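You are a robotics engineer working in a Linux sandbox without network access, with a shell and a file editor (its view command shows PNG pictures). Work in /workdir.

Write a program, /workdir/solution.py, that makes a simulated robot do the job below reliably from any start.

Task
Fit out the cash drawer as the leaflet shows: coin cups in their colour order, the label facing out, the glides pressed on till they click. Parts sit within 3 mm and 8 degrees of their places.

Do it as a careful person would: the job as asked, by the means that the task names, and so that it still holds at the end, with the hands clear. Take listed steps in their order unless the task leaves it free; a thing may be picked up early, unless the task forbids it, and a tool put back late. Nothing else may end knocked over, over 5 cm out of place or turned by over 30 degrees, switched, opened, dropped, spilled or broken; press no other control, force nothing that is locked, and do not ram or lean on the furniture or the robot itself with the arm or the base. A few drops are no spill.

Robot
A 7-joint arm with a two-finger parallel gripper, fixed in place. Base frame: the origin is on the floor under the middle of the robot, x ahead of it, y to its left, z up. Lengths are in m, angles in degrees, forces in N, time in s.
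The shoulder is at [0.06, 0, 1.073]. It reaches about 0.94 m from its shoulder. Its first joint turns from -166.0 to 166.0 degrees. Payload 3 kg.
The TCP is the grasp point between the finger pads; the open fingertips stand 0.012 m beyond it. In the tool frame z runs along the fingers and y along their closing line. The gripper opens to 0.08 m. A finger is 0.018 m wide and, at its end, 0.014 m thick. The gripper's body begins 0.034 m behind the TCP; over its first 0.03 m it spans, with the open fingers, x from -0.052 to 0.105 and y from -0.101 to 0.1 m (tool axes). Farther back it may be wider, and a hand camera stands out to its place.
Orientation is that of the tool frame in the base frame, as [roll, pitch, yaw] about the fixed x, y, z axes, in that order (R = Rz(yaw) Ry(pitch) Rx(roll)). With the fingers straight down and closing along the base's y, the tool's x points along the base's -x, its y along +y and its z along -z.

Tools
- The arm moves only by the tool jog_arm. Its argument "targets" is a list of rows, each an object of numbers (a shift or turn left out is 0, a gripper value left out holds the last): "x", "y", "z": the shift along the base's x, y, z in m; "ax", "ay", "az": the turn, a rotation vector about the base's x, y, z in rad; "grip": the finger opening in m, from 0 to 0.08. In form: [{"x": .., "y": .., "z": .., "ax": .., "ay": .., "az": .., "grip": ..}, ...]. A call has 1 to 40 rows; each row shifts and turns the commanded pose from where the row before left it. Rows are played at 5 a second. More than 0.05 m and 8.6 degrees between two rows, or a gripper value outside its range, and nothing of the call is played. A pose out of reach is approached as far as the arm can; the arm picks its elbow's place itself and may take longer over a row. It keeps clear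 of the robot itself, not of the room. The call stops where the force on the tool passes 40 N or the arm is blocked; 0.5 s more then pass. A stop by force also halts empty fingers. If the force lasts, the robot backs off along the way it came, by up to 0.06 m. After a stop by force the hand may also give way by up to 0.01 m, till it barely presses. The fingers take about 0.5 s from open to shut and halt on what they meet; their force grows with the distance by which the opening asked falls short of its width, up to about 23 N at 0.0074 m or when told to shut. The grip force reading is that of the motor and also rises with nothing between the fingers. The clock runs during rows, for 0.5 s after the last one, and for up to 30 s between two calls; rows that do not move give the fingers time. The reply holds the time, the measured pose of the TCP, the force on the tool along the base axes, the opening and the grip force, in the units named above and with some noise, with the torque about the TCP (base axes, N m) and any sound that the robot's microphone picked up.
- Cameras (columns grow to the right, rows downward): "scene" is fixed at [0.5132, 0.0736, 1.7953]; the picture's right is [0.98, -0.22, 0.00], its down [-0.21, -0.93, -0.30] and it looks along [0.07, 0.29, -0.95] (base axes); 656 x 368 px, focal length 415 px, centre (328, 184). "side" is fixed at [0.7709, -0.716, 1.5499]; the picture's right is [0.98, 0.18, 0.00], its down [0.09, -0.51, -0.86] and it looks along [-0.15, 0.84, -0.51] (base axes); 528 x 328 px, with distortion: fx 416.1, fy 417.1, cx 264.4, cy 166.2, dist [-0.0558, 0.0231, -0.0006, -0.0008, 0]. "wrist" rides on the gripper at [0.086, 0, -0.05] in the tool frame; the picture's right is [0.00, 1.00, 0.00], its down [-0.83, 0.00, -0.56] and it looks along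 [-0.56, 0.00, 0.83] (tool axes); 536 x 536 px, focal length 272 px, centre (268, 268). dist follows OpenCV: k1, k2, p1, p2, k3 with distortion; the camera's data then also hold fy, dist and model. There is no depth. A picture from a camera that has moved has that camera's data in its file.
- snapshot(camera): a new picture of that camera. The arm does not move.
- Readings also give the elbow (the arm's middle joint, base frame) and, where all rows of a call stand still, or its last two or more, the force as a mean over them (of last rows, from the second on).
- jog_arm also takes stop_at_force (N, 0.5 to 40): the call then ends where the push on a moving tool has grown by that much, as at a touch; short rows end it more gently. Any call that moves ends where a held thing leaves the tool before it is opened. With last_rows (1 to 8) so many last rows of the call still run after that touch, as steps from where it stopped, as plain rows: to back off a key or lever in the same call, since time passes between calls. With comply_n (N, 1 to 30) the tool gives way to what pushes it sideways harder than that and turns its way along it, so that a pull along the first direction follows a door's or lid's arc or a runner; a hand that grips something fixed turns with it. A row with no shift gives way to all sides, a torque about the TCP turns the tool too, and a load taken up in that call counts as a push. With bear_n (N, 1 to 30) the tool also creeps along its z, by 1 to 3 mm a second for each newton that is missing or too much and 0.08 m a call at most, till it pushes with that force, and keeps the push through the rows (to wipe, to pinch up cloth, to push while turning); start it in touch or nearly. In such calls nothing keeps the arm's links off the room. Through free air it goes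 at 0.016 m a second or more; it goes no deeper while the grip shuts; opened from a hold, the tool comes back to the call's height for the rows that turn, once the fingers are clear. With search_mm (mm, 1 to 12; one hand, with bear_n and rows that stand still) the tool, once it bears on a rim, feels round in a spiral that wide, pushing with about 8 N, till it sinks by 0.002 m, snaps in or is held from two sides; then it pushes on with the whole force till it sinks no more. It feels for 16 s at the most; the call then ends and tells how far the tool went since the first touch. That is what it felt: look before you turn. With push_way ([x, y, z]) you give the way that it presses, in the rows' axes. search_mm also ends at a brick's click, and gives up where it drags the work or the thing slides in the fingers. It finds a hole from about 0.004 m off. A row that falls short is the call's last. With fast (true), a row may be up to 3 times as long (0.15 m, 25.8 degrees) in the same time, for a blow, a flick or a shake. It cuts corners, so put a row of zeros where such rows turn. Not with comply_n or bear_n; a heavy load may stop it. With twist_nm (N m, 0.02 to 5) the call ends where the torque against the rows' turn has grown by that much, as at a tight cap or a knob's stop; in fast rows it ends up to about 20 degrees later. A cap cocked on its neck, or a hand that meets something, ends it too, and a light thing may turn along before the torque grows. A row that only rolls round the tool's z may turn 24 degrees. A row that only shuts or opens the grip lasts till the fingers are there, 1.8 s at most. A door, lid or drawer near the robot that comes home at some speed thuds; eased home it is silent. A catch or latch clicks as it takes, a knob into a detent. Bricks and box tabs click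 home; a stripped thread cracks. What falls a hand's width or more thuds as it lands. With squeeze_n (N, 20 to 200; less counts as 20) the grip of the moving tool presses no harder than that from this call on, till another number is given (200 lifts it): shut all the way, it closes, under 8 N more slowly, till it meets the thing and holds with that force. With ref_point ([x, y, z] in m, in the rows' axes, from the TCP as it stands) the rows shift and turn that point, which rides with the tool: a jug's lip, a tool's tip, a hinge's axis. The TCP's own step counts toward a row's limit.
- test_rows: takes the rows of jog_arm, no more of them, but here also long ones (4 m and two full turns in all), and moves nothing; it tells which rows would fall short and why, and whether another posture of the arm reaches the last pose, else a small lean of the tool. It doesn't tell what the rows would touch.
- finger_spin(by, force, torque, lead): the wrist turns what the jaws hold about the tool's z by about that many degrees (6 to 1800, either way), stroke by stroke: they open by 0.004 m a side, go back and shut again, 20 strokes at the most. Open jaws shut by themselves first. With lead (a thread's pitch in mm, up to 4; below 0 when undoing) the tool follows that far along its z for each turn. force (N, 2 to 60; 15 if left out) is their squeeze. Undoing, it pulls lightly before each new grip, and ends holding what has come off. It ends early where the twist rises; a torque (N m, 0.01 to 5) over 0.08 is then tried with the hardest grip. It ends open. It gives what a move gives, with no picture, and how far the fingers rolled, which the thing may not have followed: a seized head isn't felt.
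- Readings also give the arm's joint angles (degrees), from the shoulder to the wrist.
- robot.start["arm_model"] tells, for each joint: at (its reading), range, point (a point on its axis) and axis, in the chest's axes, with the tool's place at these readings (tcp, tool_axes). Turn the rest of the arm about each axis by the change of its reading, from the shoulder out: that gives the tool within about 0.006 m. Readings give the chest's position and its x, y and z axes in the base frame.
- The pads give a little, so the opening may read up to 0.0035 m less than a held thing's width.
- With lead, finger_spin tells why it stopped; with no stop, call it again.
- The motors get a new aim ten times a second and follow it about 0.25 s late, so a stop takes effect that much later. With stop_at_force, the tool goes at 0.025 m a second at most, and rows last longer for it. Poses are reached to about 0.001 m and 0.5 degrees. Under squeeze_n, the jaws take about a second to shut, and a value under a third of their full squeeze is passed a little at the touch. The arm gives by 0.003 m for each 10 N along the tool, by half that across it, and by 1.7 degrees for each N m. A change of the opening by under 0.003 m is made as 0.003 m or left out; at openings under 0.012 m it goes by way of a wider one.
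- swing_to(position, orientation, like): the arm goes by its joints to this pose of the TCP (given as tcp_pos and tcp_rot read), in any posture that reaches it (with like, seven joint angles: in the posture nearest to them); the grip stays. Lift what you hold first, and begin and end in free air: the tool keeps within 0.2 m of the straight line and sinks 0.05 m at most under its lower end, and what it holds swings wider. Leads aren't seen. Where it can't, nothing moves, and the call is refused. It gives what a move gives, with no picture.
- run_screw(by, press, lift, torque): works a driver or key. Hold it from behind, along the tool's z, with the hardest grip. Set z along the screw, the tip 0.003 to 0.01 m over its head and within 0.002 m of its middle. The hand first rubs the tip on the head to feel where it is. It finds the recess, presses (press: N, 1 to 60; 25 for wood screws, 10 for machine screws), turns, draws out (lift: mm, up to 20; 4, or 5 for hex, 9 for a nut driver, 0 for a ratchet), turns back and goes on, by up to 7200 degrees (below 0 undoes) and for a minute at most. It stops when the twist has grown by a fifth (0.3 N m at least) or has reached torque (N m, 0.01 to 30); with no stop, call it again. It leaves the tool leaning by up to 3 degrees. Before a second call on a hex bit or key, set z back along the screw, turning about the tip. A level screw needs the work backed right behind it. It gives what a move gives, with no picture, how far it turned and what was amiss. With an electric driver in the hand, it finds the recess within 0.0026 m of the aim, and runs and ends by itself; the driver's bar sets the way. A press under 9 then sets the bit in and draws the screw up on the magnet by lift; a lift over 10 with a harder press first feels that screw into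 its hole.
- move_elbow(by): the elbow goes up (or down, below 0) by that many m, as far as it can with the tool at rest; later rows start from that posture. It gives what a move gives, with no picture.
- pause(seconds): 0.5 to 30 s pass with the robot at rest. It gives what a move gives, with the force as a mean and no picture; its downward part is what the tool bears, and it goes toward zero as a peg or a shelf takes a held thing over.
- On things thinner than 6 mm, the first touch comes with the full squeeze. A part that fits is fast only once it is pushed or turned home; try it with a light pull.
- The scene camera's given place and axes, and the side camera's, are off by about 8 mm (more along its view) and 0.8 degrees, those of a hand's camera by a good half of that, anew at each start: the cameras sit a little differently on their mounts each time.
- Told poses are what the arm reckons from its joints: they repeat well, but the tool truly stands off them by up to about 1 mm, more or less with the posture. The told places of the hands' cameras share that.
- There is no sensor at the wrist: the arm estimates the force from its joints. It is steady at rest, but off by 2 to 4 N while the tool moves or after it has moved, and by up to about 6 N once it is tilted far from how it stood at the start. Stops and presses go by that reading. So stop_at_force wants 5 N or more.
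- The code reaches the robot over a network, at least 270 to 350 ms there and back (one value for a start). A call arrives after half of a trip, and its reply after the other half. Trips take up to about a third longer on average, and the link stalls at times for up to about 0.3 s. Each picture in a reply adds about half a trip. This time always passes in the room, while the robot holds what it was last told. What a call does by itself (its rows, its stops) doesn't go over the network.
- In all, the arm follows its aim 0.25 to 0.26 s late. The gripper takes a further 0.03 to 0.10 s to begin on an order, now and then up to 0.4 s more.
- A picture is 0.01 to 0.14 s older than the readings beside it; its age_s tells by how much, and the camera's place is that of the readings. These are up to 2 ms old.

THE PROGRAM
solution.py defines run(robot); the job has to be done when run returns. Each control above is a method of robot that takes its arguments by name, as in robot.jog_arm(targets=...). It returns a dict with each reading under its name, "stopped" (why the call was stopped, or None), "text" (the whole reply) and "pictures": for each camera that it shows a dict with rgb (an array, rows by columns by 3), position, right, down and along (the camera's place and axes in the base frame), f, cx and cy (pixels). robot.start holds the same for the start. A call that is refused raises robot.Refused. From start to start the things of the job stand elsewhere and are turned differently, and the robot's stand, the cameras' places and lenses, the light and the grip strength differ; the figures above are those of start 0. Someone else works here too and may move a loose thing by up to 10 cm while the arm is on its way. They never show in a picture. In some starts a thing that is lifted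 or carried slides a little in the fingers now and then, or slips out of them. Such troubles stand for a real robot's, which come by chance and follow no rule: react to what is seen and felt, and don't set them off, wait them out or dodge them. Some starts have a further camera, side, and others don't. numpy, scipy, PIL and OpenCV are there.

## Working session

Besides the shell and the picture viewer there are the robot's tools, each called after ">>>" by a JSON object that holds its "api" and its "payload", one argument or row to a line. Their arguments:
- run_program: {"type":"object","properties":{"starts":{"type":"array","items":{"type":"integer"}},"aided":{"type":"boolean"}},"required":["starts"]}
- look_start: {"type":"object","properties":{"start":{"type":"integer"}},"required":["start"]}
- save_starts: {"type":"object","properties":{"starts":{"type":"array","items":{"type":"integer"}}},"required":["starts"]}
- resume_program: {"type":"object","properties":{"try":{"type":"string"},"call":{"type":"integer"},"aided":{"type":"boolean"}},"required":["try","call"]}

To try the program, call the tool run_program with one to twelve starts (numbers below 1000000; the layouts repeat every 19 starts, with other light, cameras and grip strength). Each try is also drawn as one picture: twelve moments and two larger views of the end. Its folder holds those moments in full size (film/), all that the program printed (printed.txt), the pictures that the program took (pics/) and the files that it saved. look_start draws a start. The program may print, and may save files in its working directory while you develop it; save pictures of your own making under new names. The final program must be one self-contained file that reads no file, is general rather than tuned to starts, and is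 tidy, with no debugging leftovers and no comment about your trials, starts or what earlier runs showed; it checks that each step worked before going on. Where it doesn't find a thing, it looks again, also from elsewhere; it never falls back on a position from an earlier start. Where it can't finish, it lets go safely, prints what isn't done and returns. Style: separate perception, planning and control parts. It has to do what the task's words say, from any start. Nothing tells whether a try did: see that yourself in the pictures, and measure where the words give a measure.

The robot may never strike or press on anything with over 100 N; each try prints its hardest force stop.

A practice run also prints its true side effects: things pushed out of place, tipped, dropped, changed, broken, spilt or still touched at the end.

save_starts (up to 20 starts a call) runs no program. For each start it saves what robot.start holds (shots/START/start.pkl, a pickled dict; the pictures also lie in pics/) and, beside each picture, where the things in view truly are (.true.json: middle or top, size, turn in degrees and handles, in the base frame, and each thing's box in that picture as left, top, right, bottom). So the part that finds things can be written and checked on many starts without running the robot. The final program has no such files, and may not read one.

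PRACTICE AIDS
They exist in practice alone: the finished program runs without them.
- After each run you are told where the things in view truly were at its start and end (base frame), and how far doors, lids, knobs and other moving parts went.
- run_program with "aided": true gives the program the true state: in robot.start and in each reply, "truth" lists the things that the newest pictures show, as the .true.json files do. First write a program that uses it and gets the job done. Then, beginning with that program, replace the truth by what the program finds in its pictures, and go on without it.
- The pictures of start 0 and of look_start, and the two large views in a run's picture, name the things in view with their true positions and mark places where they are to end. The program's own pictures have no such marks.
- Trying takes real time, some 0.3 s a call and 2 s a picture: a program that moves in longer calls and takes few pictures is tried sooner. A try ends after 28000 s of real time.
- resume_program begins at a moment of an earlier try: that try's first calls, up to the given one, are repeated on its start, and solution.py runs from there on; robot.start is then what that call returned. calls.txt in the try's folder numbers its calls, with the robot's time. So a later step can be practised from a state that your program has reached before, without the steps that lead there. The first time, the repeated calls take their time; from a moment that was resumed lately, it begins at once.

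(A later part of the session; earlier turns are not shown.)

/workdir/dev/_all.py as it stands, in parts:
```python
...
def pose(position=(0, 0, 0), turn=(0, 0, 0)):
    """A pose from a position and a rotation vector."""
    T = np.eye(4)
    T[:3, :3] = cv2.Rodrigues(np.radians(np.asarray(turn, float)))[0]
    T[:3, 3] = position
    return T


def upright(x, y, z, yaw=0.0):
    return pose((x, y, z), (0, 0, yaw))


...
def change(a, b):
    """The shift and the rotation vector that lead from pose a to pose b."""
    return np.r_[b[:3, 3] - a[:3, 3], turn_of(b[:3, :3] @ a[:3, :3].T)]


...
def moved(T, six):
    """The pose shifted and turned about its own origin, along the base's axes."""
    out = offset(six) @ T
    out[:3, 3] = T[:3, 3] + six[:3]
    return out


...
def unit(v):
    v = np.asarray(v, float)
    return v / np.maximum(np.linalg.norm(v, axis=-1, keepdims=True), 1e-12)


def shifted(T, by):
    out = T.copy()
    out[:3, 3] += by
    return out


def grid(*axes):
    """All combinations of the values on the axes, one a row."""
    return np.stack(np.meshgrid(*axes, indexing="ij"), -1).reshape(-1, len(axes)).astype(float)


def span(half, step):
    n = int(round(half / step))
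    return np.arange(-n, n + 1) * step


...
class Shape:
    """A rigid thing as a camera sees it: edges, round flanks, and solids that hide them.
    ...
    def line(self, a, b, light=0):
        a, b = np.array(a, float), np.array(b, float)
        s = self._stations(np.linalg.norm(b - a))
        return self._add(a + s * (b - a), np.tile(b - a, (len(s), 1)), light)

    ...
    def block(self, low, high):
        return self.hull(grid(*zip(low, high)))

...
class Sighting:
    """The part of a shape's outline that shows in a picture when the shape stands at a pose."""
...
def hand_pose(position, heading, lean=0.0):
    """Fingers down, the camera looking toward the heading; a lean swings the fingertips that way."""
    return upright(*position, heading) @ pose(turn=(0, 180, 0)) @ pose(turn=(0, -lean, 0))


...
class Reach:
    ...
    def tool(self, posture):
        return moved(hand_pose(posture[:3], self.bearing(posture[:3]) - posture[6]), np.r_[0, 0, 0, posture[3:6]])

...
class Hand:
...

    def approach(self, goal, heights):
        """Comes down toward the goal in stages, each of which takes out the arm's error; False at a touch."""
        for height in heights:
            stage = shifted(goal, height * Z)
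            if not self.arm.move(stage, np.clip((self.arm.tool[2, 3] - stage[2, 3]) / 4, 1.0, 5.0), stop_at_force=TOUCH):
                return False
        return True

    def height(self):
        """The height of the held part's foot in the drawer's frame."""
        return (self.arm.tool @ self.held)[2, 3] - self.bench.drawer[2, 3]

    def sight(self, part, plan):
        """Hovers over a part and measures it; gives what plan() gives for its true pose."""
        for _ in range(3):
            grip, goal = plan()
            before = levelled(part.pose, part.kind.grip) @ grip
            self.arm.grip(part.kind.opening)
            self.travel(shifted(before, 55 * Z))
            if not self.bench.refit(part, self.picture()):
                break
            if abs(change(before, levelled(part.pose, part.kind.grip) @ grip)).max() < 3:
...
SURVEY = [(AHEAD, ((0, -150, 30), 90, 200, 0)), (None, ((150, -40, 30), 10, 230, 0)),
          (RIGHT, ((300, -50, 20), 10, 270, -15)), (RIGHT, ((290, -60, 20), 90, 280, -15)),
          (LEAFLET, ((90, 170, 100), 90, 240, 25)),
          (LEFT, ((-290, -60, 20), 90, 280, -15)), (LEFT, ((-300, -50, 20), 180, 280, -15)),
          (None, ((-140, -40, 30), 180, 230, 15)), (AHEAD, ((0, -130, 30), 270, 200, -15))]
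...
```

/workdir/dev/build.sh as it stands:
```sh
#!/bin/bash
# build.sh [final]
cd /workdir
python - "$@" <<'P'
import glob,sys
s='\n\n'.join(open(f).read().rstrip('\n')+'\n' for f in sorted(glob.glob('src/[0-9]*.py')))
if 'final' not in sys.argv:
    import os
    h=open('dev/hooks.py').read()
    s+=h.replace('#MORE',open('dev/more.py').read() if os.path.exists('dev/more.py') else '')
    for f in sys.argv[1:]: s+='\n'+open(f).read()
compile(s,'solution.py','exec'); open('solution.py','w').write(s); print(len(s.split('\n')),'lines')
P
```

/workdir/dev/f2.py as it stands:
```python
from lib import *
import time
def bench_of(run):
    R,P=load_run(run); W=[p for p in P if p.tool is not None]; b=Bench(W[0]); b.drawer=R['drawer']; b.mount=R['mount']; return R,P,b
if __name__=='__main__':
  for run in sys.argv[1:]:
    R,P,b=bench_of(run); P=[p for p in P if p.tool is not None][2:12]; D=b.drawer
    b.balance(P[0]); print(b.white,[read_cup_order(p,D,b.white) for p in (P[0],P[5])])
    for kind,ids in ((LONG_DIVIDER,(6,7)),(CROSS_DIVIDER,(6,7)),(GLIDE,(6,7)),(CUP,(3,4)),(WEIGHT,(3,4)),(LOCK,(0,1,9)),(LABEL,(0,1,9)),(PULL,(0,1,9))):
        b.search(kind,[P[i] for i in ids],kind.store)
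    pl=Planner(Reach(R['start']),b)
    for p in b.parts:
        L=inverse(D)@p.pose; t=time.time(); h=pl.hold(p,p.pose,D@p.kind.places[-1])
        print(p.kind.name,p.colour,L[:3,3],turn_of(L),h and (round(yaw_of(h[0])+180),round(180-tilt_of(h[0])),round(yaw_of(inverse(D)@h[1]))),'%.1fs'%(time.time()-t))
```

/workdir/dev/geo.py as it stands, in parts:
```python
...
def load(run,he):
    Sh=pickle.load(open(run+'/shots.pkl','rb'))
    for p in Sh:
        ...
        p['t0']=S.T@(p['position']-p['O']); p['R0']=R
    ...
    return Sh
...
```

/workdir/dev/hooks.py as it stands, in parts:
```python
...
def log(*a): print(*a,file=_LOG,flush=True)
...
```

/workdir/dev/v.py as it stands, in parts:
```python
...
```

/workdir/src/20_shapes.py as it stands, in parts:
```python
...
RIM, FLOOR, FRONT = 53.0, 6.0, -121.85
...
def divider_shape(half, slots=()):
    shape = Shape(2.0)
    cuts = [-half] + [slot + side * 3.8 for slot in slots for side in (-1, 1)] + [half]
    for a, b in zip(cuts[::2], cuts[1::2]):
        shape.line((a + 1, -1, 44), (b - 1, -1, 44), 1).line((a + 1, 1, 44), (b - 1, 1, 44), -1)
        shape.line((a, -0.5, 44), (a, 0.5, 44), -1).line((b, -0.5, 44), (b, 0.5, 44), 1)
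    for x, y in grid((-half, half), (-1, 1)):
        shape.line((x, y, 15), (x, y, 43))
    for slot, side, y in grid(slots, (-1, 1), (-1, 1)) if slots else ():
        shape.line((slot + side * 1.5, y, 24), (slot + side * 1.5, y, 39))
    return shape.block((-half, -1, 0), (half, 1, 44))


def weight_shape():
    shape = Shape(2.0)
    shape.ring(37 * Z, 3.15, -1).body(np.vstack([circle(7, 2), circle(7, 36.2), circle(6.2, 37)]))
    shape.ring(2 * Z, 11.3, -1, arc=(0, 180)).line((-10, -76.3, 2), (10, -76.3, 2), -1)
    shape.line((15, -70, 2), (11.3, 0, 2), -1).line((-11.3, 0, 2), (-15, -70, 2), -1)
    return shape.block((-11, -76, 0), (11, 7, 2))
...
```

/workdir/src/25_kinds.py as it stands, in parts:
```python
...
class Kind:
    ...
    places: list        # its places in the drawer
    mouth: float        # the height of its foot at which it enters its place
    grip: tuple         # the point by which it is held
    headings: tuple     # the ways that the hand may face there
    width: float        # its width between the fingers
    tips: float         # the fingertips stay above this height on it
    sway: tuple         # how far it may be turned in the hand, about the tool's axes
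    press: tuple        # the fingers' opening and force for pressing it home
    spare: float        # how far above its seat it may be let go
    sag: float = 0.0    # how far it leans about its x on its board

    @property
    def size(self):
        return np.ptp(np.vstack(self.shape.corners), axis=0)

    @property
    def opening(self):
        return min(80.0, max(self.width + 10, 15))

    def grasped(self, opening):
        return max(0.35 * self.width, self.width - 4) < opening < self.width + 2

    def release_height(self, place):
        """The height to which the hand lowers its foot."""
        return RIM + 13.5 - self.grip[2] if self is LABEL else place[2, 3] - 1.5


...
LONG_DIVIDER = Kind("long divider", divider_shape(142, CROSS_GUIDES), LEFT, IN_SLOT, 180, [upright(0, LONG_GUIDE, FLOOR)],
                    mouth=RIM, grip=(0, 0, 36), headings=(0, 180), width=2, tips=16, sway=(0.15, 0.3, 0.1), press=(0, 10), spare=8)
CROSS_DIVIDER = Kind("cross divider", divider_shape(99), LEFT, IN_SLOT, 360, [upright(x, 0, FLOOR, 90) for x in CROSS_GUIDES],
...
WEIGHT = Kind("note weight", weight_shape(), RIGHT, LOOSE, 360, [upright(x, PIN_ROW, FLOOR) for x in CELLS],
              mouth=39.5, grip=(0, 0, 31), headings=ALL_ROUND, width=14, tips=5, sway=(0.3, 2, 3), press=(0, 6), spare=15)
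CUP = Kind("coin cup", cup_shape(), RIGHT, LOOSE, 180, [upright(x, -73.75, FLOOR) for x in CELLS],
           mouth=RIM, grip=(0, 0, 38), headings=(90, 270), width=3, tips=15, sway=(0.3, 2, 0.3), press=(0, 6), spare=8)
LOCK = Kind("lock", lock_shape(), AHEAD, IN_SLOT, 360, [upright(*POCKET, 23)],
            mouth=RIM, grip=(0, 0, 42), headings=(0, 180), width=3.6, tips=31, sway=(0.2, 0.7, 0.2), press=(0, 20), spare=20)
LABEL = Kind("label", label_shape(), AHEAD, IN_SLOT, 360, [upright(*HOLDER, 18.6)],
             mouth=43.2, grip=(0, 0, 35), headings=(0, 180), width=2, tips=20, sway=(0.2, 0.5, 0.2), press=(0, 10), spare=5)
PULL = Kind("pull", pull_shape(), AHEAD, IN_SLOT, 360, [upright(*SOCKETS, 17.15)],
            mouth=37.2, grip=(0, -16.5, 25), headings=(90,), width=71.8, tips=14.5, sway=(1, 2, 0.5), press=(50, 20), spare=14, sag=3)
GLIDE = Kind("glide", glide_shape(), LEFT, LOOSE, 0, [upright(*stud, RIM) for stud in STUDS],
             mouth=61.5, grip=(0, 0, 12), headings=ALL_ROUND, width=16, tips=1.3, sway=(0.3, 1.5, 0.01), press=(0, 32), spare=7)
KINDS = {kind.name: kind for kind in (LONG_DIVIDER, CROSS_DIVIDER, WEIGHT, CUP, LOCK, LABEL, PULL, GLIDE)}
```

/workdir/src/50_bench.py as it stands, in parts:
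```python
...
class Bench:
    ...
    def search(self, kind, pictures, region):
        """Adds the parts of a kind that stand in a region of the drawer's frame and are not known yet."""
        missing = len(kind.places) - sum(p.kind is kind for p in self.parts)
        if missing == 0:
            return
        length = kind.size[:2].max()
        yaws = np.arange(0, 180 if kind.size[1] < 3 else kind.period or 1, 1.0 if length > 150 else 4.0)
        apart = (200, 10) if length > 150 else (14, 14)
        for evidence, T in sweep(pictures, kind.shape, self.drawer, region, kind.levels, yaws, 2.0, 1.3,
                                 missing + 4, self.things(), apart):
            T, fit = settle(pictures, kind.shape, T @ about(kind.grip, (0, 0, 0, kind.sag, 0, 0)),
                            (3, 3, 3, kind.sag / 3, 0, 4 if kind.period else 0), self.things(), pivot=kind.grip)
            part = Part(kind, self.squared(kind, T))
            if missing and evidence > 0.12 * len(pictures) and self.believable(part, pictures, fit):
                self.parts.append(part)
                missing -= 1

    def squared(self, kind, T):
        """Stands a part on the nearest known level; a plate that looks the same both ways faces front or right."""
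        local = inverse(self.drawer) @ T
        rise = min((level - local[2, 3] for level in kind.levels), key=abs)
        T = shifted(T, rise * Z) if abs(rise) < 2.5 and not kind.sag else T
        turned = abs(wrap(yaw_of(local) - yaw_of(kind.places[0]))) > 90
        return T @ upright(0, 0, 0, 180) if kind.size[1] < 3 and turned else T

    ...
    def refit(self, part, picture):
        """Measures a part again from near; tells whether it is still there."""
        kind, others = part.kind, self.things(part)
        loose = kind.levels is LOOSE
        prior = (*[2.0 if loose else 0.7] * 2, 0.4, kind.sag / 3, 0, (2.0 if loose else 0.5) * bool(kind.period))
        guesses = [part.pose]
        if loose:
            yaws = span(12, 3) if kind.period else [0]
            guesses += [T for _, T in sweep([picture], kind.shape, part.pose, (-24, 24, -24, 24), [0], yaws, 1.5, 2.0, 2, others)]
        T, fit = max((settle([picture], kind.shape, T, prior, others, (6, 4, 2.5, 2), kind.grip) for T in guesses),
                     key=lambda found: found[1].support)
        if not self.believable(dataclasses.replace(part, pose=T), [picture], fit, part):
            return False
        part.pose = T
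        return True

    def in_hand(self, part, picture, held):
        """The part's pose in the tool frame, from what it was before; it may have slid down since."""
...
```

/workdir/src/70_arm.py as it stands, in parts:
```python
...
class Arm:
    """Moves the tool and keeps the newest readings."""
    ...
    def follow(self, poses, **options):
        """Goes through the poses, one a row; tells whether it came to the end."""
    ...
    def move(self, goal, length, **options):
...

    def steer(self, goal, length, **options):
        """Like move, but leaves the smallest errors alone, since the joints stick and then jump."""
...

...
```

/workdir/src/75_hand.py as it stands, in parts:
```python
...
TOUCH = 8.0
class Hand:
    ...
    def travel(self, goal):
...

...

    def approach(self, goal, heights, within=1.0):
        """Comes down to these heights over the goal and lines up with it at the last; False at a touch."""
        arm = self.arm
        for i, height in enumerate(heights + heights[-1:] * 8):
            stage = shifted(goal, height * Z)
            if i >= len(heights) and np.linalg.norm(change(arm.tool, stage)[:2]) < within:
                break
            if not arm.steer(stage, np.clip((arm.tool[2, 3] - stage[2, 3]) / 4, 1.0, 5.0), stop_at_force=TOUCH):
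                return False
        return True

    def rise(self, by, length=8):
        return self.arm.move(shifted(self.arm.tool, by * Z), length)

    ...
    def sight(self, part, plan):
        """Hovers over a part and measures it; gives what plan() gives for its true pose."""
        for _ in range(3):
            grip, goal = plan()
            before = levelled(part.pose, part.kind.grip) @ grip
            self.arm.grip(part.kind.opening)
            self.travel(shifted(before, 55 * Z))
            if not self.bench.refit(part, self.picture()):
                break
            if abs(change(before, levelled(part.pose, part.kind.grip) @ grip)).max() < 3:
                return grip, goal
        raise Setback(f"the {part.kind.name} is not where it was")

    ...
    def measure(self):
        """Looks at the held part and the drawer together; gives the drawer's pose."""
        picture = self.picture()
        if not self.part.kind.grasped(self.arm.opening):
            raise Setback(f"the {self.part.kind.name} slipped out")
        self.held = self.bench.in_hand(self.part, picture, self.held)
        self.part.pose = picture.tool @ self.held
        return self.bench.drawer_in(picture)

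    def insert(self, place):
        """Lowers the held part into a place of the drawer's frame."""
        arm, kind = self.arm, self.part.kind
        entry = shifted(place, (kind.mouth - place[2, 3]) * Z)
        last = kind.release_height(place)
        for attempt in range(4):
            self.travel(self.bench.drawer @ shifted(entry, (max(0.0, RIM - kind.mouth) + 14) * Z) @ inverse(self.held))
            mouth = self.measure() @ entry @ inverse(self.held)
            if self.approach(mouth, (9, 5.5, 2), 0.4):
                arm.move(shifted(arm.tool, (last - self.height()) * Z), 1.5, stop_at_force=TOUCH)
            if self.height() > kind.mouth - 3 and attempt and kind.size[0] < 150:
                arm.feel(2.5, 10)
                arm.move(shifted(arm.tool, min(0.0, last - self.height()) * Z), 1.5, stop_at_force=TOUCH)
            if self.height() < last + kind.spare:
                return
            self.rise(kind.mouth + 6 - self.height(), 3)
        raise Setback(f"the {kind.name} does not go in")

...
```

>>> {"api": "run_program", "payload": {
  "starts": [10],
  "aided": true
}}

```text
start 10: the program ran to its end; ended at 256 s after 123 calls; force stops 0; side effects: cd cross0 is still touched; picture: runs/012_start10/film.png
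truly, at the start (base frame, m): long divider middle [0.2, 0.585, 0.767], turned 45.0 degrees; cross divider middle [0.284, 0.499, 0.767], turned 45.0 degrees; cross divider middle [0.255, 0.527, 0.767], turned 45.0 degrees; cross divider middle [0.227, 0.555, 0.767], turned 45.0 degrees; yellow coin cup middle [0.619, 0.197, 0.775], turned -39.0 degrees; note weight middle [0.604, 0.029, 0.77], turned 52.0 degrees; red coin cup middle [0.514, 0.086, 0.775], turned -161.0 degrees; note weight middle [0.631, 0.076, 0.77], turned 50.0 degrees; green coin cup middle [0.677, 0.256, 0.775], turned -45.0 degrees; note weight middle [0.706, 0.154, 0.77], turned 44.0 degrees; blue coin cup middle [0.559, 0.152, 0.775], turned -49.0 degrees; note weight middle [0.75, 0.19, 0.77], turned 44.0 degrees; drawer lock middle [0.41, 0.17, 0.767], turned -45.0 degrees; drawer pull middle [0.331, 0.245, 0.759], turned -45.0 degrees; cash label middle [0.257, 0.327, 0.764], turned -45.0 degrees; drawer glide middle [0.131, 0.453, 0.764], turned 46.0 degrees
truly, at the end (base frame, m): long divider middle [0.44, 0.354, 0.768], turned -45.0 degrees; cross divider middle [0.425, 0.441, 0.835], turned 45.0 degrees; cross divider middle [0.255, 0.527, 0.767], turned 45.0 degrees; cross divider middle [0.227, 0.555, 0.767], turned 45.0 degrees; yellow coin cup middle [0.619, 0.197, 0.775], turned -39.0 degrees; note weight middle [0.604, 0.029, 0.77], turned 52.0 degrees; red coin cup middle [0.514, 0.086, 0.775], turned -161.0 degrees; note weight middle [0.631, 0.076, 0.77], turned 50.0 degrees; green coin cup middle [0.677, 0.256, 0.775], turned -45.0 degrees; note weight middle [0.706, 0.154, 0.77], turned 44.0 degrees; blue coin cup middle [0.559, 0.152, 0.775], turned -49.0 degrees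; note weight middle [0.75, 0.19, 0.77], turned 44.0 degrees; drawer lock middle [0.41, 0.17, 0.767], turned -45.0 degrees; drawer pull middle [0.331, 0.245, 0.759], turned -45.0 degrees; cash label middle [0.257, 0.327, 0.764], turned -45.0 degrees; drawer glide middle [0.131, 0.453, 0.764], turned 46.0 degrees
n.py", line 1363, in run
    Job(robot).run()
    ~~~~~~~~~~~~~~^^
  File "solution.py", line 1358, in run
    self.fit(kind, place, self.order[i] if kind is CUP else None)
    ~~~~~~~~^^^^^^^^^^^^^^^^^^^^^^^^^^^^^^^^^^^^^^^^^^^^^^^^^^^^^
  File "solution.py", line 1349, in fit
    hand.insert(inverse(bench.drawer) @ goal)
    ~~~~~~~~~~~^^^^^^^^^^^^^^^^^^^^^^^^^^^^^^
  File "solution.py", line 1391, in g
    try: r=f(*a,**k)
           ~^^^^^^^^
  File "solution.py", line 1252, in insert
    raise Setback(f"the {kind.name} does not go in")
<run_path>.Setback: the cross divider does not go in
```

```bash
cd /workdir; cat > dev/lg.sh <<'P'
#!/bin/bash
# lg.sh run [from-pattern]
sed -n "/${2:-SURVEY}/,\$p" /workdir/runs/$1/log.txt | sed -e "s/np.float64//g; s/{'stop_at_force': /{/; s/stopped in row \([0-9]*\): the force on the tool changed.*/STOP \1/; s/jog_arm/j/; s/stops so far[^|]*//" | grep -v "^  File\|^    " | cut -c1-230
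P
chmod +x dev/lg.sh; dev/lg.sh 012_start10; python dev/v.py 012_start10 3 640 -o 16 17 18
```

```text
  SURVEY ('yellow', 'red', 'green', 'blue') 19
[41] j 1  [  -0.25 -134.63  147.91] F [-1.0, -0.3, 2.3] op 0.0153 
[42] j 26  [-333.26  -52.09   95.91] F [-0.7, -0.6, 0.7] op 0.0153 
[44] pic 14 t=106.1 q=[69.7, 29.5, 6.9, 115.5, -6.1, 35.6, 35.5]
  refit long divider True [0.25 0.21 0.16 0.   0.   0.  ] [((0.77), 212)] est-true [-0.29 -0.26 -0.35] tilt 0
[45] j 6 {8.0} [-332.2   -52.45   67.51] F [-0.4, 0.0, 3.0] op 0.0153 
[46] j 5 {8.0} [-332.2   -53.3    56.71] F [-0.6, 0.2, 2.9] op 0.0153 
[47] j 5 {8.0} [-332.34  -53.01   47.11] F [-0.9, 0.5, 3.2] op 0.0153 
[48] j 5 {8.0} [-332.27  -53.22   41.61] F [-0.5, 0.5, 3.2] op 0.0153 
[49] j 1  [-331.77  -53.15   41.71] F [0.8, -0.6, 3.9] op 0.002 
[50] j 5  [-332.83  -53.51   61.61] F [-1.6, -0.4, -0.3] op 0.002 
  TAKEN long divider None [-331.99  -52.92    5.16    0.      0.    -89.98] heading 90 lean 0 [-0.24  0.    0.55  0.   -0.1   0.  ]
[51] j 21  [  0.92 -47.31 104.11] F [-0.4, 0.1, 1.1] op 0.002 
[53] pic 15 t=125.0 q=[58.9, 18.4, -14.9, 133.8, 10.0, 28.6, 81.2]
  in_hand [ 0.24  0.27 -0.02 -0.08  0.13  0.01] [((0.68), 107), ((0.69), 108), ((0.7), 108), ((0.73), 114), ((0.22), 41)] est-true [-0.41 -0.74 -0.27] tilt 0
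  drawer_in [ 0.14 -0.    0.09] [ 0.04 -0.    0.06] 0.89 412
[54] j 5 {8.0} [  0.35 -46.18  98.71] F [-0.4, -0.3, 1.0] op 0.002 
[55] j 4 {8.0} [  0.57 -46.1   95.21] F [0.2, 0.3, 2.0] op 0.002 
[56] j 4 {8.0} [  0.42 -46.53  91.81] F [0.7, -0.8, 1.2] op 0.002 
[57] j 34 {8.0} [ -0.07 -46.46  42.71] F [-1.5, -1.8, 2.3] op 0.002 STOP 34
  INSERTED long divider [ 0.08 -0.09  0.14 -0.18  0.13 -0.07]
[58] j 1  [ -0.07 -46.46  42.71] F [-1.7, -0.8, 2.3] op 0.015 
[59] j 5  [  0.14 -46.95  78.51] F [-1.8, 0.5, 0.0] op 0.015 
[60] j 1  [  0.28 -46.81  78.51] F [-1.7, 0.5, 0.0] op 0.0 
[61] j 5  [-36.63 -52.62  78.11] F [-1.4, -0.8, 1.1] op 0.0 
[62] j 21 {10} [-35.99 -52.27  62.61] F [-0.7, -0.2, 3.5] op 0.0 STOP 17
[63] j 4  [-36.48 -53.33  87.41] F [-0.7, -1.8, -0.6] op 0.0 
  PRESSED long divider 0.62
[64] j 1  [-36.27 -53.26  87.31] F [-0.7, -1.8, -0.6] op 0.015 
[65] j 14  [-212.05  -75.53   95.31] F [-0.5, -1.1, 1.6] op 0.015 
[67] pic 16 t=157.4 q=[59.3, 20.2, 6.9, 131.8, -5.0, 28.4, 25.7]
  refit cross divider True [-0.09 -0.35 -0.01 -0.    0.    0.03] [((0.93), 228)] est-true [-0.37 -2.3  -0.52] tilt 0
[68] j 6 {8.0} [-211.2   -75.81   67.21] F [-1.1, -1.1, 3.1] op 0.015 
[69] j 5 {8.0} [-211.91  -76.8    57.41] F [-2.1, -0.1, 2.4] op 0.015 
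[70] j 5 {8.0} [-212.55  -76.45   47.31] F [-1.7, -0.2, 2.8] op 0.015 
[71] j 5 {8.0} [-212.12  -76.3    40.51] F [-2.5, 0.2, 2.7] op 0.015 
[72] j 1  [-211.7   -76.16   40.61] F [-2.4, -0.5, 2.3] op 0.002 
[73] j 5  [-211.84  -76.44   60.21] F [-2.2, -0.1, -0.7] op 0.002 
  TAKEN cross divider None [-211.86  -56.33    4.99   -0.      0.     90.  ] heading 90 lean 0 [ 0.16  0.   -0.38  0.   -0.1   0.  ]
[74] j 12  [-71.64 -19.47 103.71] F [-2.5, 0.0, 2.2] op 0.002 
[76] pic 17 t=173.4 q=[48.1, 21.4, 2.5, 127.8, -1.9, 30.6, 6.9]
  in_hand [-0.81  0.3  -0.93  0.    0.72 -0.  ] [((0.58), 103), ((0.6), 106), ((0.58), 104), ((0.6), 111), ((0.64), 125)] est-true [-0.45 -2.97 -1.66] tilt 0
  drawer_in [-0.15 -0.04  0.05] [ 0.01 -0.09 -0.02] 0.87 376
[77] j 5 {8.0} [-71.71 -19.54  97.91] F [-3.0, 1.3, 2.1] op 0.002 
[78] j 4 {8.0} [-71.36 -19.19  94.81] F [-2.8, 1.2, 0.7] op 0.002 
[79] j 4 {8.0} [-71.29 -19.26  91.61] F [-2.5, 1.8, 0.6] op 0.002 
[80] j 1 {8.0} [-72.28 -19.12  90.61] F [-1.6, 0.8, 1.2] op 0.002 
[81] j 1 {8.0} [-72.35 -19.9   91.51] F [-1.4, 0.4, 0.6] op 0.002 
[82] j 1 {8.0} [-72.28 -19.97  91.31] F [-1.3, 0.4, 0.7] op 0.002 
[83] j 1 {8.0} [-71.   -19.26  91.11] F [-1.6, 0.3, 0.4] op 0.002 
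[84] j 1 {8.0} [-72.06 -19.05  91.41] F [-1.3, 0.3, 0.6] op 0.002 
[85] j 1 {8.0} [-72.13 -20.11  91.21] F [-1.1, 0.0, 0.8] op 0.002 
[86] j 1 {8.0} [-71.99 -18.98  91.91] F [-1.3, -0.4, 0.1] op 0.002 
[87] j 1 {8.0} [-72.28 -19.97  90.81] F [-1.2, 0.1, 0.6] op 0.002 
[88] j 34 {8.0} [-71.57 -20.82  59.51] F [-1.7, 0.0, 3.0] op 0.002 STOP 23
[89] j 12  [-71.29 -19.54  96.01] F [-0.1, 0.2, 0.0] op 0.002 
[90] j 3  [-72.13 -19.83 102.71] F [-2.4, -1.5, 1.2] op 0.002 
[92] pic 18 t=199.5 q=[47.5, 21.4, 3.1, 128.2, -2.0, 29.7, 7.1]
  in_hand [ -0.44   0.39 -12.82  -0.09   0.25  -0.12] [((0.59), 106), ((0.57), 103), ((0.62), 115), ((0.61), 118), ((0.72), 128)] est-true [ -0.21  -3.24 -13.9 ] tilt 1
  drawer_in [0.08 0.02 0.06] [ 0.03 -0.08 -0.02] 0.91 382
[93] j 9 {8.0} [-71.78 -19.19 111.41] F [-2.0, -0.7, 0.1] op 0.002 
[94] j 4 {8.0} [-70.58 -19.26 107.51] F [-1.1, -1.0, 2.0] op 0.002 
[95] j 4 {8.0} [-71.22 -19.05 103.31] F [-0.5, 0.3, 2.5] op 0.002 
[96] j 34 {8.0} [-71.29 -19.4   83.11] F [-2.1, -1.7, 1.2] op 0.002 STOP 17
[97] j 9  [-71.57 -19.54 108.31] F [-1.3, 0.8, -0.8] op 0.002 
[98] j 3  [-71.57 -18.84 116.61] F [-1.4, 1.0, 1.1] op 0.002 
[100] pic 19 t=215.9 q=[47.1, 19.7, 3.5, 128.0, -2.5, 31.8, 7.4]
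  in_hand [-0.69  0.07 -0.46 -0.01  0.5   0.04] [((0.79), 138), ((0.79), 134), ((0.77), 127), ((0.67), 99), ((0.58), 80)] est-true [ -0.81  -4.36 -14.4 ] tilt 1
  drawer_in [-0.01 -0.07 -0.15] [ 0.07 -0.06 -0.  ] 0.92 437
[101] j 5 {8.0} [-71.57 -19.54 111.01] F [-0.8, 0.8, 1.6] op 0.002 
[102] j 4 {8.0} [-70.51 -18.62 107.31] F [-1.3, 1.0, 1.5] op 0.002 
[103] j 4 {8.0} [-70.65 -18.34 104.81] F [-1.7, 0.4, 1.9] op 0.002 
[104] j 1 {8.0} [-71.78 -19.33 104.61] F [-0.8, 0.4, 1.5] op 0.002 
[105] j 1 {8.0} [-70.79 -19.47 104.11] F [-1.2, 0.5, 1.8] op 0.002 
[106] j 1 {8.0} [-70.86 -19.54 104.11] F [-1.2, 0.5, 1.8] op 0.002 
[107] j 1 {8.0} [-71.92 -19.33 103.71] F [-0.7, 0.4, 1.5] op 0.002 
[108] j 1 {8.0} [-70.44 -18.41 104.71] F [-0.6, 0.6, 1.1] op 0.002 
[109] j 1 {8.0} [-71.85 -19.4  103.41] F [-0.4, 0.9, 1.1] op 0.002 
[110] j 1 {8.0} [-70.58 -19.68 104.51] F [-1.0, 1.4, 0.5] op 0.002 
[111] j 1 {8.0} [-71.71 -18.69 104.31] F [-0.9, 1.1, 1.2] op 0.002 
[112] j 34 {8.0} [-71.64 -18.62  84.31] F [-0.8, 0.1, 1.6] op 0.002 STOP 15
[113] j 8  [-71.   -19.12 108.11] F [-1.1, -1.3, 0.6] op 0.002 
[114] j 3  [-71.64 -19.33 116.21] F [-1.9, -0.6, 2.3] op 0.002 
[116] pic 20 t=239.7 q=[46.5, 19.5, 4.1, 128.9, -2.6, 30.1, 7.5]
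  in_hand [-0.56  0.23 -0.88  0.01  0.36 -0.02] [((0.78), 129), ((0.77), 125), ((0.75), 116), ((0.7), 104), ((0.64), 92)] est-true [ -1.25  -4.65 -15.35] tilt 2
  drawer_in [-0.04  0.05 -0.02] [ 0.04 -0.07 -0.01] 0.91 427
[117] j 5 {8.0} [-71.57 -18.13 112.21] F [-3.1, -0.2, 2.3] op 0.002 
[118] j 4 {8.0} [-71.15 -18.27 108.71] F [-1.7, 0.2, 2.7] op 0.002 
[119] j 4 {8.0} [-71.29 -19.26 105.21] F [-2.3, 0.3, 2.7] op 0.002 
[120] j 1 {8.0} [-71.29 -19.26 105.51] F [-2.3, 0.3, 2.7] op 0.002 
[121] j 1 {8.0} [-70.79 -18.48 105.01] F [-2.7, 0.1, 2.8] op 0.002 
[122] j 34 {8.0} [-70.3  -18.41  80.71] F [-1.8, -0.3, 1.6] op 0.002 STOP 20
[123] j 10  [-70.37 -18.91 108.21] F [-2.3, -0.8, -1.4] op 0.002 
  SETBACK in insert the cross divider does not go in
Traceback (most recent call last):
<run_path>.Setback: the cross divider does not go in

cpu 41.245476828
```

View /workdir/view/a.png

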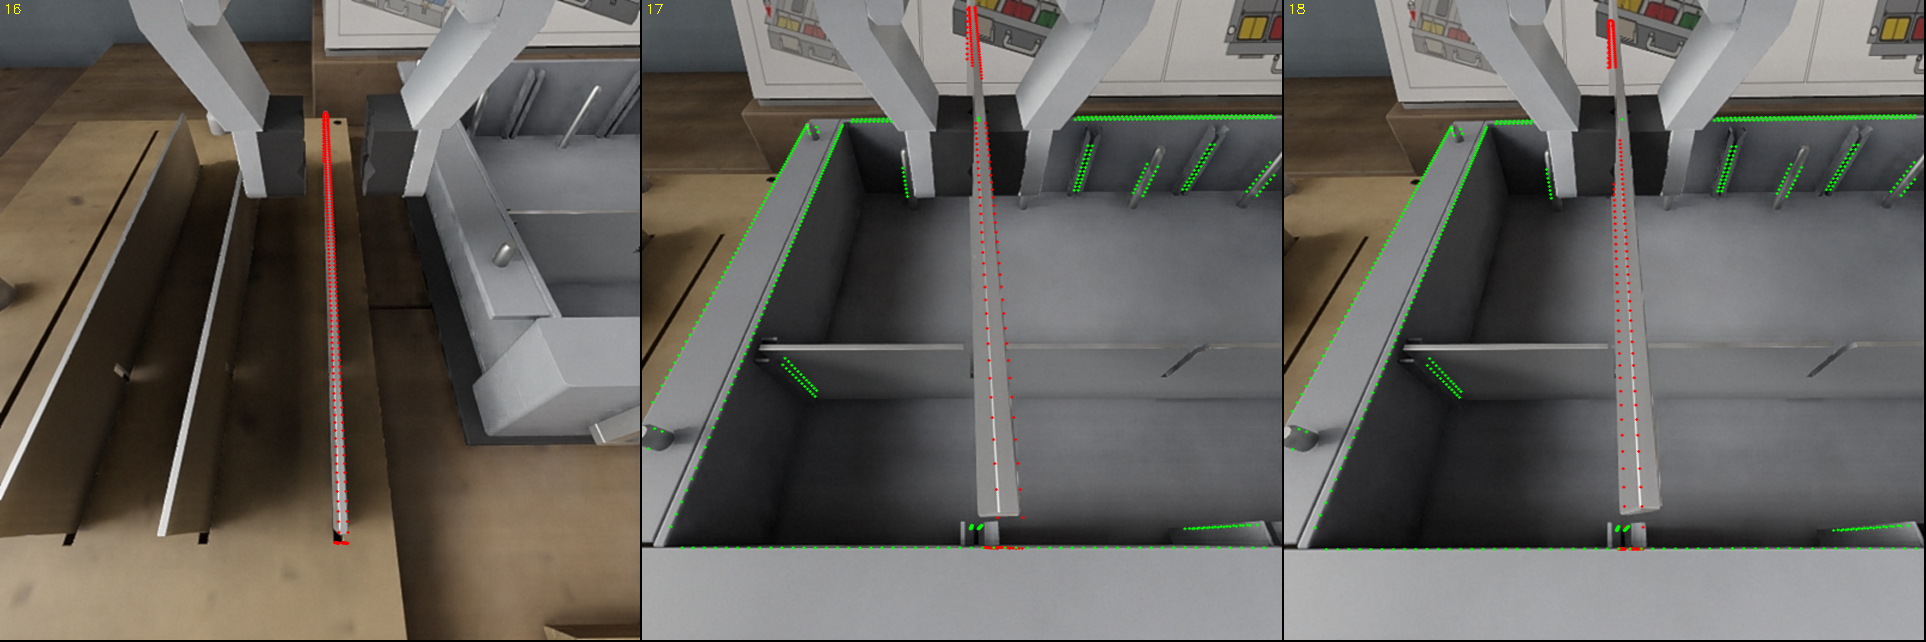

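```bash
cd /workdir; cat > dev/x_fric.py <<'P'
def run(robot):
    arm=Arm(robot); rng=np.random.default_rng(1); out=[]
    for trial in range(18):
        goal=hand_pose((rng.uniform(330,560),rng.uniform(200,450),850),45+rng.choice([0,90,-90])*(trial%4==3))
        arm.move(shifted(goal,80*Z),40); arm.move(shifted(goal,20*Z),20); arm.move(goal,5)
        r=unit(np.r_[goal[:2,3]-(60,0),0]); t=np.cross(Z,r); mode=trial%3; rec=[]
        away=[3*t+4*Z,3*t+3*r+4*Z,6*t+8*Z][mode]
        for k in range(7):
            here=arm.tool; G=here.copy(); G[:3,3]=goal[:3,3] if k<4 else here[:3,3]
            arm.follow([shifted(G,away),shifted(G,away),G],stop_at_force=8)
            rec.append(change(goal,arm.tool))
        for k in range(3):
            arm.move(shifted(arm.tool,-3*Z),[1,3,1.5][trial//6],stop_at_force=8); rec.append(change(goal,arm.tool))
        out.append((mode,goal,rec))
    _pk.dump(out,open('fric.pkl','wb'))
P
dev/build.sh dev/x_fric.py
```

```text
1462 lines
```

>>> {"api": "run_program", "payload": {
  "starts": [10],
  "aided": true
}}

```text
start 10: the program ran to its end; ended at 378 s after 234 calls; force stops 0; side effects: none; picture: runs/013_start10/film.png
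truly, at the start (base frame, m): long divider middle [0.2, 0.585, 0.767], turned 45.0 degrees; cross divider middle [0.284, 0.499, 0.767], turned 45.0 degrees; cross divider middle [0.255, 0.527, 0.767], turned 45.0 degrees; cross divider middle [0.227, 0.555, 0.767], turned 45.0 degrees; yellow coin cup middle [0.619, 0.197, 0.775], turned -39.0 degrees; note weight middle [0.604, 0.029, 0.77], turned 52.0 degrees; red coin cup middle [0.514, 0.086, 0.775], turned -161.0 degrees; note weight middle [0.631, 0.076, 0.77], turned 50.0 degrees; green coin cup middle [0.677, 0.256, 0.775], turned -45.0 degrees; note weight middle [0.706, 0.154, 0.77], turned 44.0 degrees; blue coin cup middle [0.559, 0.152, 0.775], turned -49.0 degrees; note weight middle [0.75, 0.19, 0.77], turned 44.0 degrees; drawer lock middle [0.41, 0.17, 0.767], turned -45.0 degrees; drawer pull middle [0.331, 0.245, 0.759], turned -45.0 degrees; cash label middle [0.257, 0.327, 0.764], turned -45.0 degrees; drawer glide middle [0.131, 0.453, 0.764], turned 46.0 degrees
truly, at the end (base frame, m): long divider middle [0.2, 0.585, 0.767], turned 45.0 degrees; cross divider middle [0.284, 0.499, 0.767], turned 45.0 degrees; cross divider middle [0.255, 0.527, 0.767], turned 45.0 degrees; cross divider middle [0.227, 0.555, 0.767], turned 45.0 degrees; yellow coin cup middle [0.619, 0.197, 0.775], turned -39.0 degrees; note weight middle [0.604, 0.029, 0.77], turned 52.0 degrees; red coin cup middle [0.514, 0.086, 0.775], turned -161.0 degrees; note weight middle [0.631, 0.076, 0.77], turned 50.0 degrees; green coin cup middle [0.677, 0.256, 0.775], turned -45.0 degrees; note weight middle [0.706, 0.154, 0.77], turned 44.0 degrees; blue coin cup middle [0.559, 0.152, 0.775], turned -49.0 degrees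; note weight middle [0.75, 0.19, 0.77], turned 44.0 degrees; drawer lock middle [0.41, 0.17, 0.767], turned -45.0 degrees; drawer pull middle [0.331, 0.245, 0.759], turned -45.0 degrees; cash label middle [0.257, 0.327, 0.764], turned -45.0 degrees; drawer glide middle [0.131, 0.453, 0.764], turned 46.0 degrees
```

```bash
cd /workdir; cat > dev/x1.py <<'P'
from lib import *
O=pickle.load(open(sorted(glob.glob('/workdir/runs/*/fric.pkl'))[-1],'rb'))
for m in (0,1,2):
  for mode,goal,rec in O:
    if mode!=m: continue
    R=upright(0,0,0,math.degrees(math.atan2(goal[1,3],goal[0,3]-60)))[:3,:3]
    e=np.array([np.r_[r[:3]@R,r[3:]@R] for r in rec])
    print(m,'t',e[:,1].round(1),'r',e[:,0].round(1))
P
cd dev; python x1.py
```

```text
0 t [ 0.1  0.2  0.1 -0.8 -0.5 -0.1 -0.7 -0.7 -0.8 -0.7] r [ 0.2 -0.9  0.1  0.4  0.7  0.5  0.4  0.5  0.6  0.5]
0 t [ 0.  -0.6  0.2 -0.  -0.4  0.4 -0.3 -0.4 -0.3 -0.1] r [-0.   0.3 -0.9  0.8  1.   0.6  0.2 -0.1  0.3  0.2]
0 t [ 0.  -0.2  0.2  0.6  0.4 -0.1  0.1 -0.2  0.  -0. ] r [ 0.4  0.5 -0.3 -0.4  0.3  0.1  0.   0.1  0.1 -0. ]
0 t [ 0.8 -0.2 -0.2 -0.1  0.3  0.2 -0.1 -0.2 -0.2 -0.1] r [-0.6  0.2  0.2  0.2  0.1  0.1  0.2  0.5  0.4  0.4]
0 t [-0.2  0.   0.3 -0.  -0.   0.  -0.5 -0.3 -0.3 -0. ] r [ 0.4  0.2 -0.4 -0.3 -0.1  0.  -0.1 -0.2  0.2  0.1]
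0 t [ 0.2  0.4 -0.5  0.4  0.4 -0.2 -0.   0.4  0.3  0.3] r [ 0.2  0.2  0.1  0.2  0.2  0.  -0.2 -0.2 -0.2 -0.2]
1 t [ 0.2  0.   0.2 -0.3 -0.3 -0.2  0.2  0.3  0.2  0.4] r [ 0.4 -0.8  0.2 -0.4 -0.5 -0.4 -0.7 -0.4 -0.2 -0.1]
1 t [-0.   0.6 -0.6 -0.3 -0.3 -0.1 -0.3  0.2  0.4  0.1] r [-0.2  0.5 -0.4 -0.1 -0.1 -0.3 -0.3  0.2  0.3  0.3]
1 t [-0.5  0.   0.4  0.5 -0.2  0.1 -0.1  0.3  0.   0.2] r [ 0.8 -0.8 -0.   0.   0.5 -0.1  0.1  0.4  0.3  0.1]
1 t [ 0.1  0.2  0.  -0.6 -0.4 -0.6 -0.  -0.2 -0.3 -0.4] r [-0.6 -0.1 -0.2  0.6  0.6  0.3  0.4  0.5  0.8  0.5]
1 t [ 0.5  0.3 -0.9  0.9  0.8  0.9  0.7  0.6  0.6  0.7] r [-0.2 -0.3  0.5 -0.5 -0.4 -0.4  0.1  0.2 -0.1 -0.3]
1 t [ 0.6 -0.2 -0.1 -0.1  0.4 -0.3 -0.2 -0.3 -0.4 -0.2] r [-0.1  0.4 -0.5  0.6 -0.  -0.   0.1  0.2  0.   0.2]
2 t [ 0.3 -0.2 -0.2  0.4  0.3  0.3  0.7  0.3  0.5  0.3] r [-0.7 -0.   0.8 -0.4 -0.5  0.1 -0.1 -0.6 -0.6 -0.8]
2 t [-0.1 -0.2  0.   0.   0.2  0.1  0.   0.1  0.  -0. ] r [ 0.2  0.2 -0.  -0.4 -0.4 -0.5 -0.6 -0.5 -0.6 -0.8]
2 t [-0.1  0.4 -0.7 -0.   0.1  0.7 -0.3 -0.3 -0.3 -0.1] r [-0.5  0.5 -0.9  0.5  0.2 -0.   0.2  0.2  0.2  0.2]
2 t [ 0.4 -0.1  0.4  0.3 -0.3 -0.1 -0.3  0.4  0.5  0.2] r [-0.4 -0.   0.3  0.  -0.1 -0.3 -0.2 -0.2 -0.4 -0.5]
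2 t [ 0.2 -0.2  0.3 -0.6 -0.5 -0.4 -0.7 -0.5 -0.4 -0.6] r [-0.3  0.6 -0.6 -0.   0.   0.1  0.3  0.4  0.5  0.3]
2 t [ 0.6 -0.6 -0.2  0.6  0.7  0.2  0.5  0.5  0.7  0.7] r [-0.7  0.2  0.1  0.3  0.1  0.2  0.1 -0.  -0.3 -0.1]
```

```bash
cd /workdir
python - <<'P'
def sub(f,a,b):
    s=open(f).read(); assert s.count(a)>=1,(f,a); open(f,'w').write(s.replace(a,b))
S='src/20_shapes.py'
sub(S,'''        shape.line((a, -0.5, 44), (a, 0.5, 44), -1).line((b, -0.5, 44), (b, 0.5, 44), 1)
    for x, y in grid((-half, half), (-1, 1)):
        shape.line((x, y, 15), (x, y, 43))
    for slot, side, y in grid(slots, (-1, 1), (-1, 1)) if slots else ():
        shape.line((slot + side * 1.5, y, 24), (slot + side * 1.5, y, 39))
    return shape.block((-half, -1, 0), (half, 1, 44))
''','''    for x, y in grid((-half, half), (-1, 1)):
        shape.line((x, y, 20), (x, y, 43))
    return shape.block((-half, -1, 0), (half, 1, 44))


def plate_ends(length, height):
    """The two ends of a plate's bright top edge."""
    shape = Shape(0.25)
    for side in (-1, 1):
        shape.line((side * length / 2, -0.6, height), (side * length / 2, 0.6, height), side)
    return shape
''')
K='src/25_kinds.py'
sub(K,'mouth=43.2,','mouth=RIM,')
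sub(K,'press=(0, 10), spare=8)','press=(0, 10), spare=12)')
sub(K,'''    def grasped(self''','''    @property
    def is_plate(self):
        return self.size[1] < 3

    @property
    def is_long(self):
        return self.size[0] > 150

    def grasped(self''')
B='src/50_bench.py'
sub(B,'''        length = kind.size[:2].max()
        yaws = np.arange(0, 180 if kind.size[1] < 3 else kind.period or 1, 1.0 if length > 150 else 4.0)
        apart = (200, 10) if length > 150 else (14, 14)
''','''        yaws = np.arange(0, 180 if kind.is_plate else kind.period or 1, 1.0 if kind.is_long else 4.0)
        apart = (200, 10) if kind.is_long else (14, 14)
''')
sub(B,'if kind.size[1] < 3 and turned','if kind.is_plate and turned')
sub(B,'''        part.pose = T
        return True
''','''        if kind.is_long:
            poses = np.array([T @ pose(along * X) for along in span(5, 0.1)])
            scores = Sighting(picture, plate_ends(*kind.size[::2]), T, others).scores(poses, 0.8)
            T = poses[scores.argmax()]
        part.pose = T
        return True
''')
H='src/75_hand.py'
s=open(H).read(); a=s.index('    def approach'); b=s.index('    def rise')
s=s[:a]+'''    def approach(self, goal, heights):
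        """Comes down to these heights over the goal, one after the other; False at a touch."""
        for height in heights:
            stage = shifted(goal, height * Z)
            if not self.arm.steer(stage, np.clip((self.arm.tool[2, 3] - stage[2, 3]) / 4, 1.0, 5.0), stop_at_force=TOUCH):
                return False
        return True

    def line_up(self, goal, within):
        """Backs off and comes in again till the tool happens to stand right over the goal; False at a touch."""
        arm, away = self.arm, self.bench.drawer[:3, :3] @ (3, -1.5, 4)
        for _ in range(8):
            error = change(arm.tool, goal)
            if np.linalg.norm(error[:2]) < within and abs(error[3:]).max() < 0.45:
                break
            aim = moved(arm.tool, error * 0.5)
            if not arm.follow([shifted(aim, away), shifted(aim, away), aim], stop_at_force=TOUCH):
                return False
        return True

'''+s[b:]
open(H,'w').write(s)
sub(H,'if self.approach(mouth, (9, 5.5, 2), 0.4):','if self.approach(mouth, (7, 2)) and self.line_up(shifted(mouth, 2 * Z), kind.play):')
sub(H,'attempt and kind.size[0] < 150:','attempt and not kind.is_long:')
sub(H,'if self.height() > kind.mouth - 3 and','if self.height() >= last + kind.spare and')
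sub(H,'''        self.held = self.bench.in_hand(self.part, picture, self.held)
''','''        if not self.part.kind.is_long:
            self.held = self.bench.in_hand(self.part, picture, self.held)
''')
sub(H,'self.travel(shifted(before, 55 * Z))','self.travel(shifted(before, 55 * Z) @ pose(57 * X * (part.kind is LONG_DIVIDER)))')
sub(K,'''    spare: float  ''','''    play: float         # how well it has to be lined up with its place
    spare: float  ''')
for a,b in (('press=(0, 10), spare=12','0.5'),('press=(0, 6), spare=15','0.6'),('press=(0, 6), spare=8','1.5'),('press=(0, 20), spare=20','0.3'),('press=(0, 10), spare=5','0.35'),('press=(50, 20), spare=14','0.4'),('press=(0, 32), spare=7','0.45')):
    sub(K,a,a.replace(' spare',f' play={b}, spare'))
P
dev/build.sh; cd dev; python f2.py 009_start0 009_start10 | grep divider
```

```text
1473 lines
long divider None [-332.11  -52.71    5.  ] [ 0.  0. 90.] (360, 0, 0) 0.0s
cross divider None [-291.94  -54.66    5.  ] [ 0.   -0.   89.97] (360, 0, 90) 0.0s
cross divider None [-251.85  -54.78    5.  ] [ 0.   -0.   89.96] (360, 0, 90) 0.0s
cross divider None [-211.84  -54.74    5.  ] [-0.    0.   89.92] (360, 0, 90) 0.0s
long divider None [-332.08  -51.66    5.  ] [  0.     0.   -89.98] (180, 0, 180) 0.1s
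cross divider None [-292.12  -53.38    5.  ] [ 0.   -0.   90.02] (360, 0, 90) 0.0s
cross divider None [-252.13  -56.21    5.  ] [ 0.   -0.   89.99] (360, 0, 90) 0.0s
cross divider None [-212.16  -54.28    5.  ] [ 0. -0. 90.] (360, 0, 90) 0.0s
```

>>> {"api": "run_program", "payload": {
  "starts": [10],
  "aided": true
}}

```text
start 10: the program ran to its end; ended at 1040 s after 492 calls; force stops 0; side effects: none; picture: runs/014_start10/film.png
truly, at the start (base frame, m): long divider middle [0.2, 0.585, 0.767], turned 45.0 degrees; cross divider middle [0.284, 0.499, 0.767], turned 45.0 degrees; cross divider middle [0.255, 0.527, 0.767], turned 45.0 degrees; cross divider middle [0.227, 0.555, 0.767], turned 45.0 degrees; yellow coin cup middle [0.619, 0.197, 0.775], turned -39.0 degrees; note weight middle [0.604, 0.029, 0.77], turned 52.0 degrees; red coin cup middle [0.514, 0.086, 0.775], turned -161.0 degrees; note weight middle [0.631, 0.076, 0.77], turned 50.0 degrees; green coin cup middle [0.677, 0.256, 0.775], turned -45.0 degrees; note weight middle [0.706, 0.154, 0.77], turned 44.0 degrees; blue coin cup middle [0.559, 0.152, 0.775], turned -49.0 degrees; note weight middle [0.75, 0.19, 0.77], turned 44.0 degrees; drawer lock middle [0.41, 0.17, 0.767], turned -45.0 degrees; drawer pull middle [0.331, 0.245, 0.759], turned -45.0 degrees; cash label middle [0.257, 0.327, 0.764], turned -45.0 degrees; drawer glide middle [0.131, 0.453, 0.764], turned 46.0 degrees
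truly, at the end (base frame, m): long divider middle [0.439, 0.354, 0.768], turned -45.0 degrees; cross divider middle [0.421, 0.439, 0.768], turned 45.0 degrees; cross divider middle [0.472, 0.388, 0.768], turned 45.0 degrees; cross divider middle [0.523, 0.337, 0.768], turned 45.0 degrees; yellow coin cup middle [0.344, 0.412, 0.769], turned -45.0 degrees; note weight middle [0.432, 0.5, 0.764], turned -45.0 degrees; red coin cup middle [0.395, 0.361, 0.769], turned -45.0 degrees; note weight middle [0.483, 0.449, 0.764], turned -45.0 degrees; green coin cup middle [0.445, 0.31, 0.769], turned -45.0 degrees; note weight middle [0.534, 0.398, 0.764], turned -45.0 degrees; blue coin cup middle [0.497, 0.26, 0.769], turned -45.0 degrees; note weight middle [0.585, 0.347, 0.764], turned -45.0 degrees; drawer lock middle [0.455, 0.244, 0.785], turned -45.0 degrees; drawer pull middle [0.372, 0.287, 0.772], turned -45.0 degrees; cash label middle [0.32, 0.366, 0.778], turned -45.0 degrees; drawer glide middle [0.419, 0.554, 0.799], turned 17.0 degrees
```

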